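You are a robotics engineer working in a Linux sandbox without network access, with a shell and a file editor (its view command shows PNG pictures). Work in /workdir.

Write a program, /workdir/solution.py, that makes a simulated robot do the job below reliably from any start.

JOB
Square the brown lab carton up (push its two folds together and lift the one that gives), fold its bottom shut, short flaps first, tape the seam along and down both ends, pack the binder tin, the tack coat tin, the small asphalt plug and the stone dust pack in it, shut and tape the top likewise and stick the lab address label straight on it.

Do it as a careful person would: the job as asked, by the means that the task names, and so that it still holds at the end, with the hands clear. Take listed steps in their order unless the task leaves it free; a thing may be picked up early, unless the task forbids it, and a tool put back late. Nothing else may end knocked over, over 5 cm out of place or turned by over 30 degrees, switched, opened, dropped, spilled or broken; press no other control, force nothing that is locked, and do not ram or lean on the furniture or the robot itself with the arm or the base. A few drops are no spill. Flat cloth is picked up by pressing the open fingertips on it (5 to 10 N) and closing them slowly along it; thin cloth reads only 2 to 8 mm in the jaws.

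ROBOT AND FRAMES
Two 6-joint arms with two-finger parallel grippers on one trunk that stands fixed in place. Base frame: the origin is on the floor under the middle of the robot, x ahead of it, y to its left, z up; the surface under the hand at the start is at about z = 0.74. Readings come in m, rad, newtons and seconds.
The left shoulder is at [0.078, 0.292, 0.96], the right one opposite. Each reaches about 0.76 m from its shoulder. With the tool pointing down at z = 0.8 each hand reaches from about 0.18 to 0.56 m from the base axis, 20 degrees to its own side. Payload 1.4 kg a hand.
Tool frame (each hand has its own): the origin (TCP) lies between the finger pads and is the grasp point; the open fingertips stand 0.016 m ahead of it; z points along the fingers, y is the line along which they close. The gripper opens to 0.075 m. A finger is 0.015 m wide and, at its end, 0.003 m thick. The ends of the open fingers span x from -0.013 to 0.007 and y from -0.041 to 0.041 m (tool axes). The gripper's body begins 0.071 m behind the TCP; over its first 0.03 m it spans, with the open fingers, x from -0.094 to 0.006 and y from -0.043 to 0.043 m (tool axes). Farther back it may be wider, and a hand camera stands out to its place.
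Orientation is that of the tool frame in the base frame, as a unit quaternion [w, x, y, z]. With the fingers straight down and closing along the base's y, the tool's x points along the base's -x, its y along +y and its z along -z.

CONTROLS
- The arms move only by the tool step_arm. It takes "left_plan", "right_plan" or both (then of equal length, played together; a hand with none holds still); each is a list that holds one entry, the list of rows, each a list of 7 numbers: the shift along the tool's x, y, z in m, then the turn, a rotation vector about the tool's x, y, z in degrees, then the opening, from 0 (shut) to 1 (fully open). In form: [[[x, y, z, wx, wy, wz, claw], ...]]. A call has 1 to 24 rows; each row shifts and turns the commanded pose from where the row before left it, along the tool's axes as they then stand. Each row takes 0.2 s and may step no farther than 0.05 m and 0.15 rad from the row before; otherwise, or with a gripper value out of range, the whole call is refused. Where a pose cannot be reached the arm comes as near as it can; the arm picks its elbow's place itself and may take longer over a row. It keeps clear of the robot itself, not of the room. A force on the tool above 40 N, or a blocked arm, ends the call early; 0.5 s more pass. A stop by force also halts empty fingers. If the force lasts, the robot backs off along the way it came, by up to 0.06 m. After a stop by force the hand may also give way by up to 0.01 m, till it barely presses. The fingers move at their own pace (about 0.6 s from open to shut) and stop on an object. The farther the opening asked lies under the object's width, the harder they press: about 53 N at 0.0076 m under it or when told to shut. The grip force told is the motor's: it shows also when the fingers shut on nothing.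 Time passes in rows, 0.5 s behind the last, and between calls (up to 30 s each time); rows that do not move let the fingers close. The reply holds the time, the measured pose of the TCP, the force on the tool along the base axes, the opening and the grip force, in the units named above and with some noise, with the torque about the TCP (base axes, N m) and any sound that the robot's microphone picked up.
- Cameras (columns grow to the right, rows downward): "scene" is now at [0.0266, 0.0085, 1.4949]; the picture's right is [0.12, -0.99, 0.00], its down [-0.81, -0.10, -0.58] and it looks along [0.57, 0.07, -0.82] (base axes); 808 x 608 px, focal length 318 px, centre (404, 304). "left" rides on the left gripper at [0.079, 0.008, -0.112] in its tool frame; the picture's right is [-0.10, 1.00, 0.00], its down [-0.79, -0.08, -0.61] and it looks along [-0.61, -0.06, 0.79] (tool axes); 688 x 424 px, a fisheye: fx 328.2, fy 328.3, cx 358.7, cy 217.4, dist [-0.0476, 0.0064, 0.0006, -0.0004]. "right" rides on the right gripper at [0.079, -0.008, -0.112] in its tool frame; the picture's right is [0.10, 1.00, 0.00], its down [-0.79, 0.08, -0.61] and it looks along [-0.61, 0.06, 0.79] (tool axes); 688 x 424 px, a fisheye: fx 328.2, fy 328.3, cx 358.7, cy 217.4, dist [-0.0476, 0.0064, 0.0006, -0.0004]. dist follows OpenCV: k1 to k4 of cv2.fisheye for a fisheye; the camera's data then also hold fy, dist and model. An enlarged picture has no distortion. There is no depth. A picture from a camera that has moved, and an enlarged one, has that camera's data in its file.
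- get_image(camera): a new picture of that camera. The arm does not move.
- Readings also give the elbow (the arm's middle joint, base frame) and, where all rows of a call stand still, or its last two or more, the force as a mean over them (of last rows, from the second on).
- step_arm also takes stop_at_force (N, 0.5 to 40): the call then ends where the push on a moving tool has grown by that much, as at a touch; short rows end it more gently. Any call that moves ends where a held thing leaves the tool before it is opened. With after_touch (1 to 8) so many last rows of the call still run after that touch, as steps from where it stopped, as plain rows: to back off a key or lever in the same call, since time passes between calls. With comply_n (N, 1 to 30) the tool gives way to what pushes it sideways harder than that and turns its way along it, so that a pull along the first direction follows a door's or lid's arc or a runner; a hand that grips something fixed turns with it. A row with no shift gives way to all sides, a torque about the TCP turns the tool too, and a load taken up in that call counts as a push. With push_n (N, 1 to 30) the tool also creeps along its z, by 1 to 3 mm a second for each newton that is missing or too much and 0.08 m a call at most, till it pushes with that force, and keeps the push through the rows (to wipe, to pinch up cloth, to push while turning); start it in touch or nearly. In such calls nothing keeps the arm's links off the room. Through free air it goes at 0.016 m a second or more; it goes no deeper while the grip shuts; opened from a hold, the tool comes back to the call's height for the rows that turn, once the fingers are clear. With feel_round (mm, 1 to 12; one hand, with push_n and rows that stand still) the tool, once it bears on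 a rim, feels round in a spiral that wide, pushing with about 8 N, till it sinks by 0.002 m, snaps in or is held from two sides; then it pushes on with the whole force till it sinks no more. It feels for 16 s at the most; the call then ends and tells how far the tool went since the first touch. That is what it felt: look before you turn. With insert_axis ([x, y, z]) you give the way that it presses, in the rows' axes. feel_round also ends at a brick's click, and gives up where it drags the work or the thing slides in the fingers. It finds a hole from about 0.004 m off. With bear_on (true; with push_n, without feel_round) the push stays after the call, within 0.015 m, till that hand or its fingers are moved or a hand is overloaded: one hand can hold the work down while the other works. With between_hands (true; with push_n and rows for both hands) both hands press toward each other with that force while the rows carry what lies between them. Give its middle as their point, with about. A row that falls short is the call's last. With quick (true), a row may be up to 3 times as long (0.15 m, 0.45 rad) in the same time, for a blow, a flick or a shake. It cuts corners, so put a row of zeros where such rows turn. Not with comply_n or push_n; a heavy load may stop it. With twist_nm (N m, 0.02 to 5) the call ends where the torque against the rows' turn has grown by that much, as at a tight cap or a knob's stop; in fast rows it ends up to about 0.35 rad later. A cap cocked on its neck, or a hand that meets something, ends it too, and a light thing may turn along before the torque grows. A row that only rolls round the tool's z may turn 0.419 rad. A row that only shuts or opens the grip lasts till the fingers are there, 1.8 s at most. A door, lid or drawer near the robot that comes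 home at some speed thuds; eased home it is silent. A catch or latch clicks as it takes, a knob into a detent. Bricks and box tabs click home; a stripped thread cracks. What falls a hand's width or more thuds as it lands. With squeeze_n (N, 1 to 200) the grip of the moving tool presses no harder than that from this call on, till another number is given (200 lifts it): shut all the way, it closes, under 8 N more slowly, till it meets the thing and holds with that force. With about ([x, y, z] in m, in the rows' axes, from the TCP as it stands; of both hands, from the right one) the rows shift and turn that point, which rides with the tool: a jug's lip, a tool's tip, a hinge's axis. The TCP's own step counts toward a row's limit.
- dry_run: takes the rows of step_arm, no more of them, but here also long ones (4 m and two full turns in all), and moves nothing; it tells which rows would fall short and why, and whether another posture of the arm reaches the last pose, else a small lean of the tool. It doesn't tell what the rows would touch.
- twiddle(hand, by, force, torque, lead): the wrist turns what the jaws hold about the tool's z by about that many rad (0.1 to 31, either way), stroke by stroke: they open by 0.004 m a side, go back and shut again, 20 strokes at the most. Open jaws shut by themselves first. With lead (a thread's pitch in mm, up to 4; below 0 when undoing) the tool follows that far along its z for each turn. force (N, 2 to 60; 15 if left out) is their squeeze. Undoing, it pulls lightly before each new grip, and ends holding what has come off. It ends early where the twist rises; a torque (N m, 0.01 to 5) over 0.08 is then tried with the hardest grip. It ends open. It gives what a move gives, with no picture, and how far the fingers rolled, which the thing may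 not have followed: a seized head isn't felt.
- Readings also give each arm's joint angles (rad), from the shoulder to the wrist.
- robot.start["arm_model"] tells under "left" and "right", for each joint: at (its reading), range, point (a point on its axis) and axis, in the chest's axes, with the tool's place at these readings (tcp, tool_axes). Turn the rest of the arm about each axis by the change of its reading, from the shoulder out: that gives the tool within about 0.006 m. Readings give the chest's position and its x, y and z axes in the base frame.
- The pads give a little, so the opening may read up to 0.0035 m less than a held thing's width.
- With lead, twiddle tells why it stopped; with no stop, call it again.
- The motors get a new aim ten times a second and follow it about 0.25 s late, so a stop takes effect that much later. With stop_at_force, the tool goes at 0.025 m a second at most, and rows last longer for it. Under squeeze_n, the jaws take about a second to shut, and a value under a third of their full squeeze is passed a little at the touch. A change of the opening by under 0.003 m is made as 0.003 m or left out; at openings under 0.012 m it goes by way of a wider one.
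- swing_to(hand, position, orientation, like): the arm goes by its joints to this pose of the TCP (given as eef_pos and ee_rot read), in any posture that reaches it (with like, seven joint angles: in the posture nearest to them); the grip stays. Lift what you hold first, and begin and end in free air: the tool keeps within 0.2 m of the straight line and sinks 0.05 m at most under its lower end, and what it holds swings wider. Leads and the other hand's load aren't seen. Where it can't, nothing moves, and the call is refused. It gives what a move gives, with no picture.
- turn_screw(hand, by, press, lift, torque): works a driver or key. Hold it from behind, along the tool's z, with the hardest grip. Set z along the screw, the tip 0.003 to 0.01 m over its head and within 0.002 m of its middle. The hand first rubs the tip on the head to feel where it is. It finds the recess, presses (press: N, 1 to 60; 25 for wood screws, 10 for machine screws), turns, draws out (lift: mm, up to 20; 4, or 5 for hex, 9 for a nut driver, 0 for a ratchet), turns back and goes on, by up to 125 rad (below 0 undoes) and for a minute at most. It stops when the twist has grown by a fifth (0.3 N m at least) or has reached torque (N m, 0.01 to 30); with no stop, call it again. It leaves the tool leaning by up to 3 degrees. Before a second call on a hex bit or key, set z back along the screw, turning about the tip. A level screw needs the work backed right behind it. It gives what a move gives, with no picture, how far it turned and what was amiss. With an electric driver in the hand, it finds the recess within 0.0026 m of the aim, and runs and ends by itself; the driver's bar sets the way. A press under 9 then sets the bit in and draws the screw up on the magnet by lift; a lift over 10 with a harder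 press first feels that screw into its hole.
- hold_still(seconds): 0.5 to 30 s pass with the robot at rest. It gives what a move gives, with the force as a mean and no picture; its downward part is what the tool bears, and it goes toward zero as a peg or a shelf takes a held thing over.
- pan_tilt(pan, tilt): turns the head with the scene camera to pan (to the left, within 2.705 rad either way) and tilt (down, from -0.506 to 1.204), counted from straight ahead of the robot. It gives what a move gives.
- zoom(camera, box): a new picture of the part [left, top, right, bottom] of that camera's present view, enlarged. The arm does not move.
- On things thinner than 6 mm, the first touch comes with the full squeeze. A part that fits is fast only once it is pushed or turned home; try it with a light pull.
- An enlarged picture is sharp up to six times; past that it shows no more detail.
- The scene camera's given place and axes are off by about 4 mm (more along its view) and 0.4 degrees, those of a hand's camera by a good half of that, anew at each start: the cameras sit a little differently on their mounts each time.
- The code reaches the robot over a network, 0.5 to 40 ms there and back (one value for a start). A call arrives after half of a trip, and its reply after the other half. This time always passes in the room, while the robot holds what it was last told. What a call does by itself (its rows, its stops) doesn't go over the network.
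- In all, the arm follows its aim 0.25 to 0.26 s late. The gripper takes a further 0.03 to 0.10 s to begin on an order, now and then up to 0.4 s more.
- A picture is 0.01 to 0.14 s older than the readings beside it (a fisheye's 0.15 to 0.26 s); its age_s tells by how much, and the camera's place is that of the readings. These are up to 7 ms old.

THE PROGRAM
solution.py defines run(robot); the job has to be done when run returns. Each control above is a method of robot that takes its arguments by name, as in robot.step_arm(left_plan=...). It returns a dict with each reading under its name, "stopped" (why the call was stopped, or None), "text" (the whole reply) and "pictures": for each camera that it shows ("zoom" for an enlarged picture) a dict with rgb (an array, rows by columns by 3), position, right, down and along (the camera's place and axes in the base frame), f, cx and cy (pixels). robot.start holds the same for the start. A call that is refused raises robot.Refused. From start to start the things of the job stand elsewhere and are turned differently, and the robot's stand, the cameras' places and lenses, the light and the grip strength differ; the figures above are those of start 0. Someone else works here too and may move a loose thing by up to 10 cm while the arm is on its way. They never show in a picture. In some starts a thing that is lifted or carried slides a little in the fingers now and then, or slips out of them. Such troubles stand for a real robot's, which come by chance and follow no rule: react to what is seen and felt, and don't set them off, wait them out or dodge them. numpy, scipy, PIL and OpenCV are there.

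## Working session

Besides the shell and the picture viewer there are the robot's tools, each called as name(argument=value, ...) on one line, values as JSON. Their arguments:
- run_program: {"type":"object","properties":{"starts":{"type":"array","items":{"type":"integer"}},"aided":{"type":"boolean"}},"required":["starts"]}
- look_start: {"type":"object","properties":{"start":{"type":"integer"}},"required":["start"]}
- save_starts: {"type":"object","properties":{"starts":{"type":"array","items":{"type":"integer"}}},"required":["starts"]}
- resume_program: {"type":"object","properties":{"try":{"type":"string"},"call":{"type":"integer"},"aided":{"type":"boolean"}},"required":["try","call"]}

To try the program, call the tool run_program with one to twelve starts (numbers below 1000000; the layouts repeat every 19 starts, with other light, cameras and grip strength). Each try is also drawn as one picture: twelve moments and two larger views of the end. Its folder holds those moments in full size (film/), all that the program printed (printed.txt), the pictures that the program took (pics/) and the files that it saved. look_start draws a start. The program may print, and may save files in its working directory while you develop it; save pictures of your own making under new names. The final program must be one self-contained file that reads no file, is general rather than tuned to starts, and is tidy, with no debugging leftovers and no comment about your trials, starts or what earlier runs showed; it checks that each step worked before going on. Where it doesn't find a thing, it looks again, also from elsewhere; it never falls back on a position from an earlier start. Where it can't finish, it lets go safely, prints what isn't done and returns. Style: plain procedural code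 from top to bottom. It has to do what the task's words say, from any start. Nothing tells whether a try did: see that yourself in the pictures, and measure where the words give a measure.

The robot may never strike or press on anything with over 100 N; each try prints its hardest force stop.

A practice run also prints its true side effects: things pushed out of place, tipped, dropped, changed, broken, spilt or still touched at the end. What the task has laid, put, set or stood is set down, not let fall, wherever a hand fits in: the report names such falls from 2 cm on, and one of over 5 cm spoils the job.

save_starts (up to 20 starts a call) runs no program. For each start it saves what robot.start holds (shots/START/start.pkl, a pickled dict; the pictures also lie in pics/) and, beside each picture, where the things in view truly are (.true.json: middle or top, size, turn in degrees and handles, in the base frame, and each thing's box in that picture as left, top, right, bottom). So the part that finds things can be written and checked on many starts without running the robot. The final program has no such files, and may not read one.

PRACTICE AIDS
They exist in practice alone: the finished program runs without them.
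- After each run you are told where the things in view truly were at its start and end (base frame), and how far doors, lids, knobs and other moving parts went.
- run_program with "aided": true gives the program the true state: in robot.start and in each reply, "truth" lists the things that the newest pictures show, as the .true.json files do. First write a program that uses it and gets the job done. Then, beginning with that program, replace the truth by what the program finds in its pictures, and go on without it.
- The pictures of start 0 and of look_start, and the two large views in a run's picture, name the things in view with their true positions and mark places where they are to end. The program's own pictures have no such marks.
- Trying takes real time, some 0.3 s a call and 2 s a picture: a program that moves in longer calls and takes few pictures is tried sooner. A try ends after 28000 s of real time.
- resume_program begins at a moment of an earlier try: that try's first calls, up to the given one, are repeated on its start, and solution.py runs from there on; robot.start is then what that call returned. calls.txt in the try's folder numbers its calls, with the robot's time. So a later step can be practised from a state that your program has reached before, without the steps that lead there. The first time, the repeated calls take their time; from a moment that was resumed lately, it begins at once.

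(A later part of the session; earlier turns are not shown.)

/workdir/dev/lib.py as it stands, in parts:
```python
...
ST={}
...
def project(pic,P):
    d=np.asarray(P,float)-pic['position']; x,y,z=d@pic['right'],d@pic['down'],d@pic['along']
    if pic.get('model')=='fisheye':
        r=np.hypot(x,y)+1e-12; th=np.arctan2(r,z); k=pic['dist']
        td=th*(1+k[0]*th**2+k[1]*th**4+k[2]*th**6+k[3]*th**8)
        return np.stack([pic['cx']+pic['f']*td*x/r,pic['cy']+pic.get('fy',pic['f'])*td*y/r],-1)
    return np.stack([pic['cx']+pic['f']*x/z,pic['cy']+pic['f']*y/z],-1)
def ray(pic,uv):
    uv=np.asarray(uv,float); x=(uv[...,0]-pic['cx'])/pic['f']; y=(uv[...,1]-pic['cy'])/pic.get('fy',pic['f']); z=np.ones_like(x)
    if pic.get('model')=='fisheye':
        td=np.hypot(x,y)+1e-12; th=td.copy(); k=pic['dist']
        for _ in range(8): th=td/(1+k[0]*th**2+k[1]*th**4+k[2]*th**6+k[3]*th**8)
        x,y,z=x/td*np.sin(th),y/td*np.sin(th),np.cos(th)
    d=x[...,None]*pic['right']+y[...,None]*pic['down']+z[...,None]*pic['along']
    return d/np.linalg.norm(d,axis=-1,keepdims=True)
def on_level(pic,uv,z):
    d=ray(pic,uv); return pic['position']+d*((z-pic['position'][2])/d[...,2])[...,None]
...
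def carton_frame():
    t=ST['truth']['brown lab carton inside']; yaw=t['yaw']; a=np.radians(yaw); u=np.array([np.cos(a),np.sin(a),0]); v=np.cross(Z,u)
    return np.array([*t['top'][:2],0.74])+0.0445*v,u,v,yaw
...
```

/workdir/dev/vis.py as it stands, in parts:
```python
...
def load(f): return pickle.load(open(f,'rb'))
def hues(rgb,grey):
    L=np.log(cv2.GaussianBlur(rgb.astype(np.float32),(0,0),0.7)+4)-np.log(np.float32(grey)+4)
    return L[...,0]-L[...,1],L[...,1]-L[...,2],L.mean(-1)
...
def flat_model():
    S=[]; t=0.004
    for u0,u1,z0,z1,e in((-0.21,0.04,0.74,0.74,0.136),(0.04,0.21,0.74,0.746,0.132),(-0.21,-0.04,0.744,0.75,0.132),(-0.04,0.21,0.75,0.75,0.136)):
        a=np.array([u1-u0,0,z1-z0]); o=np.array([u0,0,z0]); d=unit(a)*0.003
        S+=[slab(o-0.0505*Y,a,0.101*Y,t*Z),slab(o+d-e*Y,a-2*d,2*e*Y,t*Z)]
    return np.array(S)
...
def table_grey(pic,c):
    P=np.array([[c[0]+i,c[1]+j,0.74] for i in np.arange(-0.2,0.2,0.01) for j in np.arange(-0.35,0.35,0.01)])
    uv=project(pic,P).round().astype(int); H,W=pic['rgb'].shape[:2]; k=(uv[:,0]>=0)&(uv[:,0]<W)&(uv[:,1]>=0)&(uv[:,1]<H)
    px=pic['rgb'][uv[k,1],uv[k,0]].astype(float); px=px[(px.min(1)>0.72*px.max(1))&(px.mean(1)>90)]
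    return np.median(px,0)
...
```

View /tmp/s.png

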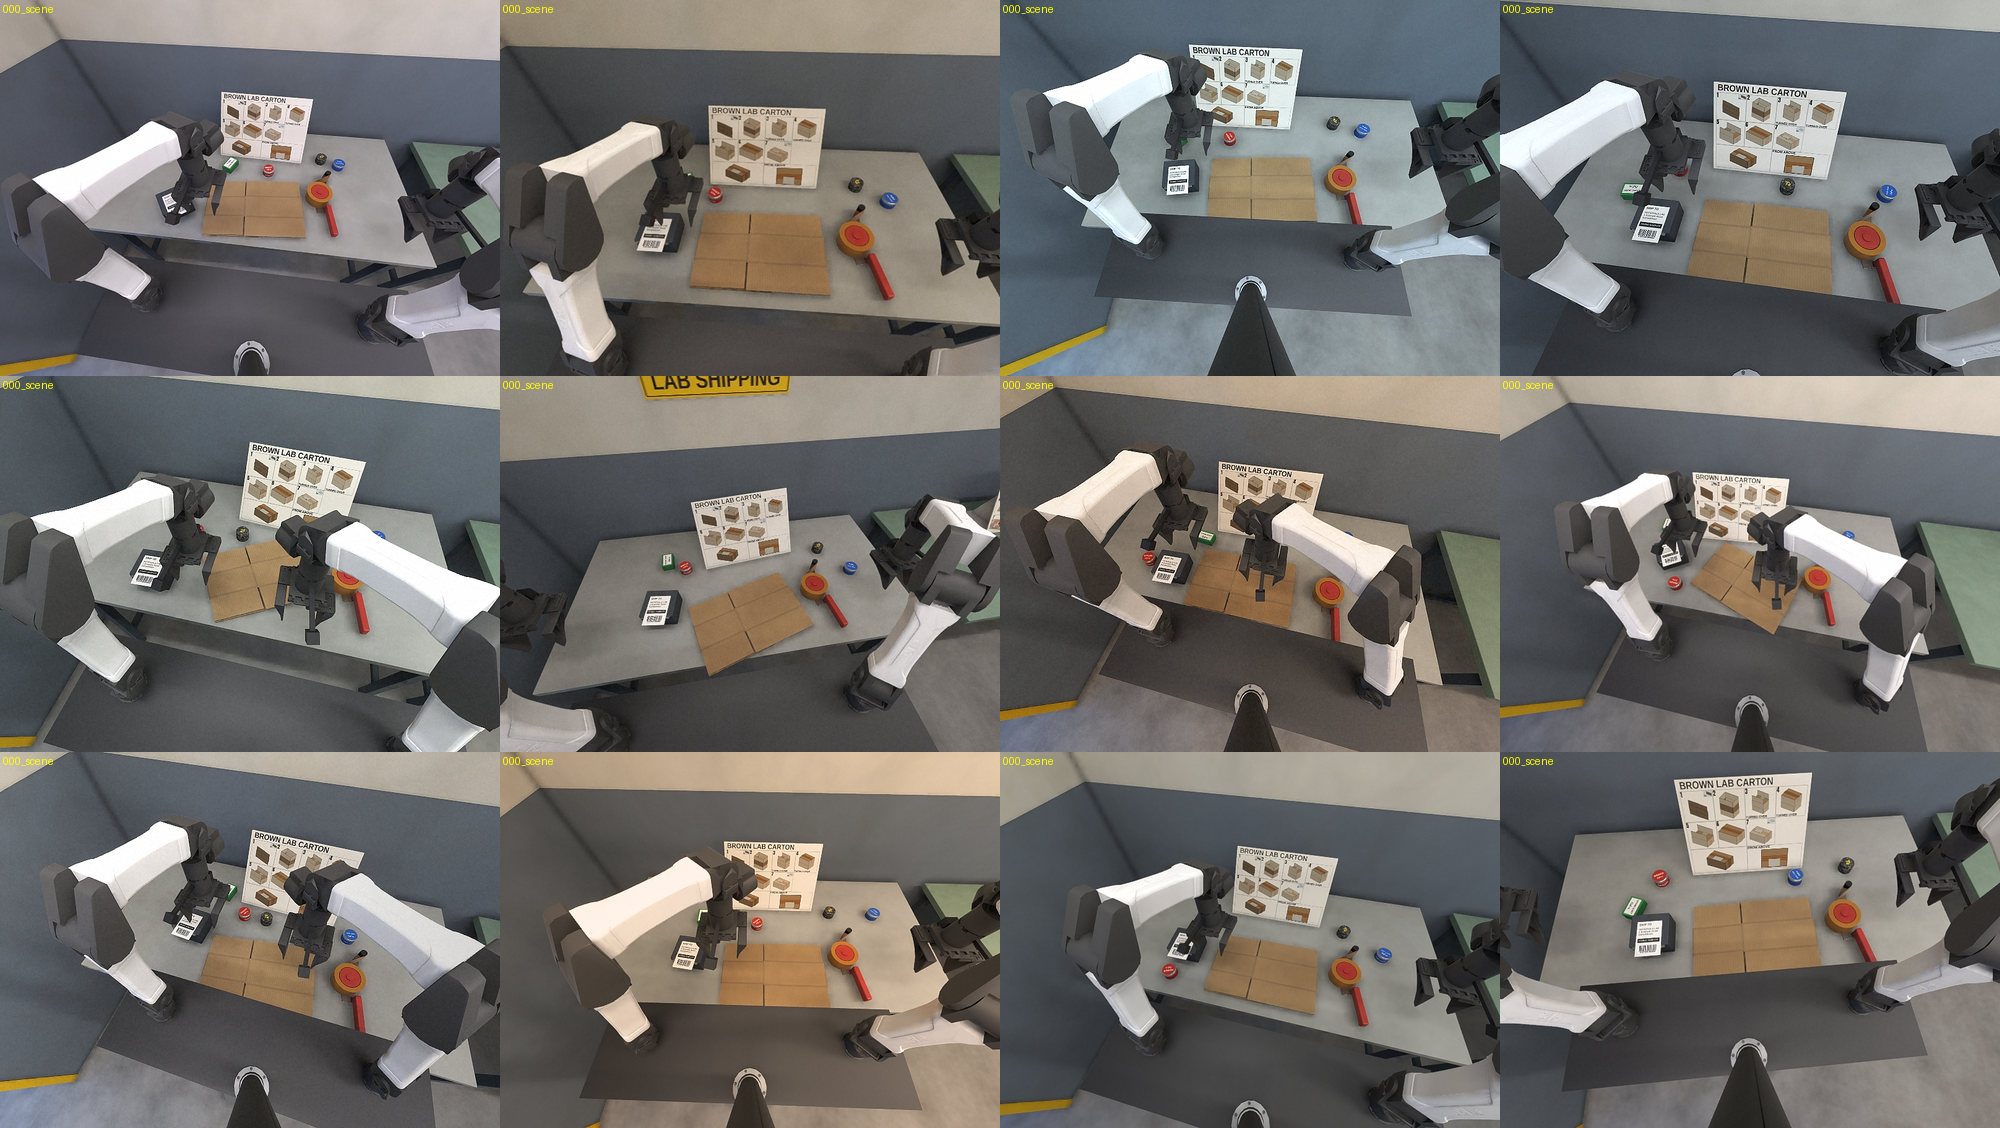

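```bash
cd /workdir; cat > dev/t9.py <<'EOF'
from vis import *
def ortho(pic,c,u,v,hu,hv,res):
    a,b=np.meshgrid(np.arange(-hu,hu,res),-np.arange(-hv,hv,res)); P=c+a[...,None]*u+b[...,None]*v
    uv=project(pic,P).astype(np.float32); im=cv2.remap(pic['rgb'],uv[...,0],uv[...,1],cv2.INTER_CUBIC)
    for a in np.arange(-0.2,0.21,0.02):
        for b in np.arange(-0.2,0.21,0.02): cv2.circle(im,(int(round((a+hu)/res)),int(round((hv-b)/res))),3 if abs(a)+abs(b)<1e-6 else 1,(0,255,255),-1)
    return im
ims=[]
for s in(15,2):
    ST['truth']=T={t['name']:t for t in load(f'runs/071_start{s}/s0.pkl')['truth']}
    c,u,v,yaw=carton_frame(); c=c+0.085*u; c[2]=0; S=c+flat_model()@rot(Z,yaw).T
    row=[]
    for n,z,f,hu in(('red tape gun',0.785,'z1',0.18),('red tape gun',0.797,'z1',0.18),('label feeder',0.815,'z0',0.11)):
        pic=load(f'runs/071_start{s}/{f}.pkl'); t=T[n]; G=rot(Z,t['yaw']); c=np.r_[t['centre'][:2],z]
        row.append(ortho(pic,c,G[:,0],G[:,1],hu,0.11,0.0005)); print(t,pic['position'])
    ims.append(np.hstack(row))
Image.fromarray(np.vstack(ims)).save('/tmp/s.png')
# poster corners and table
for f in('070_start4/b','070_start8/b','070_start13/b','070_start17/b','071_start9/s0','071_start2/s0','071_start15/s0'):
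    pic=load(f'runs/{f}.pkl'); g=table_grey(pic,np.array([0.45,0])); a,b,l=hues(pic['rgb'],g)
    m=((l>0.12)&(np.abs(a+b)<0.3)).astype(np.uint8); m=cv2.morphologyEx(m,cv2.MORPH_CLOSE,np.ones((5,5)))
    cs_=[c for c in cv2.findContours(m,cv2.RETR_EXTERNAL,cv2.CHAIN_APPROX_NONE)[0] if cv2.pointPolygonTest(c,(404,170),False)>0]
    q=cs_[0][:,0].astype(float); C=np.array([q[(q@d).argmax()] for d in([-1,1],[1,1],[1,-1],[-1,-1])]); B=on_level(pic,C[:2],0.74); W=np.linalg.norm(B[0]-B[1])
    d=ray(pic,C[2:]); t=W/abs(d[0,1]/d[0,0]-d[1,1]/d[1,0]); top=pic['position']+d/d[:,:1]*t
    ST['truth']={t['name']:t for t in pic['truth']}; c=carton_frame()[0]
    L=on_level(pic,np.argwhere((l>-0.3)&(l<0.12)&(np.abs(a)+np.abs(b)<0.1))[:,::-1],0.74); k=(L[:,0]>0.4)&(L[:,0]<0.55)&(np.abs(L[:,1])<0.85); k2=(np.abs(L[:,1]+0.35)<0.05)&(L[:,0]<1.2)&(L[:,0]>0)
    print(f,B.round(3).tolist(),round(W,3),top.round(3).tolist(),'carton',c[:2].round(2),'y',np.percentile(L[k,1],[0.1,99.9]).round(3),'x',np.percentile(L[k2,0],[0.2,99.9]).round(3))
EOF
python3 dev/t9.py
```

```text
{'name': 'red tape gun', 'centre': [0.37, -0.275, 0.769], 'size': [0.307, 0.125, 0.058], 'yaw': 10.0, 'tilt': 0, 'foot_top_z': [0.74, 0.798], 'handles': [[0.281, -0.308, 0.769]]} [ 0.0211 -0.      1.4883]
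{'name': 'red tape gun', 'centre': [0.37, -0.275, 0.769], 'size': [0.307, 0.125, 0.058], 'yaw': 10.0, 'tilt': 0, 'foot_top_z': [0.74, 0.798], 'handles': [[0.281, -0.308, 0.769]]} [ 0.0211 -0.      1.4883]
{'name': 'label feeder', 'centre': [0.463, 0.437, 0.777], 'size': [0.12, 0.118, 0.075], 'yaw': -106.0, 'tilt': 0, 'foot_top_z': [0.74, 0.815]} [ 0.0211 -0.      1.4883]
{'name': 'red tape gun', 'centre': [0.316, -0.221, 0.769], 'size': [0.307, 0.125, 0.058], 'yaw': 10.0, 'tilt': 0, 'foot_top_z': [0.74, 0.798], 'handles': [[0.227, -0.254, 0.769]]} [ 0.021  -0.      1.4883]
{'name': 'red tape gun', 'centre': [0.316, -0.221, 0.769], 'size': [0.307, 0.125, 0.058], 'yaw': 10.0, 'tilt': 0, 'foot_top_z': [0.74, 0.798], 'handles': [[0.227, -0.254, 0.769]]} [ 0.021  -0.      1.4883]
{'name': 'label feeder', 'centre': [0.331, 0.43, 0.777], 'size': [0.12, 0.118, 0.075], 'yaw': -90.0, 'tilt': 0, 'foot_top_z': [0.74, 0.815]} [ 0.021  -0.      1.4883]
070_start4/b [[0.69, 0.213, 0.74], [0.69, -0.21, 0.74]] 0.423 [[0.842, -0.21, 0.999], [0.842, 0.213, 1.001]] carton [0.41 0.08] y [-0.693  0.703] x [0.232 0.929]
070_start8/b [[0.627, 0.276, 0.74], [0.635, -0.144, 0.74]] 0.42 [[0.78, -0.143, 1.002], [0.78, 0.278, 0.997]] carton [0.31 0.02] y [-0.689  0.7  ] x [0.189 0.873]
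070_start13/b [[0.608, 0.281, 0.74], [0.595, -0.135, 0.74]] 0.417 [[0.753, -0.142, 0.992], [0.753, 0.275, 1.001]] carton [0.3  0.16] y [-0.631  0.749] x [0.108 0.819]
070_start17/b [[0.655, 0.177, 0.74], [0.67, -0.239, 0.74]] 0.417 [[0.81, -0.232, 1.002], [0.81, 0.185, 0.992]] carton [0.32 0.04] y [-0.743  0.636] x [0.189 1.154]
071_start9/s0 [[0.746, 0.263, 0.74], [0.734, -0.157, 0.74]] 0.42 [[0.889, -0.162, 0.996], [0.889, 0.258, 1.001]] carton [0.46 0.14] y [-0.641  0.756] x [0.272 0.965]
071_start2/s0 [[0.516, 0.24, 0.74], [0.591, -0.109, 0.74]] 0.358 [[0.634, -0.091, 1.073], [0.634, 0.267, 1.071]] carton [0.31 0.18] y [-0.598  0.791] x [0.196 0.833]
071_start15/s0 [[0.656, 0.311, 0.74], [0.634, -0.108, 0.74]] 0.42 [[0.8, -0.119, 0.989], [0.8, 0.301, 1.005]] carton [0.37 0.13] y [-0.655  0.741] x [0.184 0.872]
```

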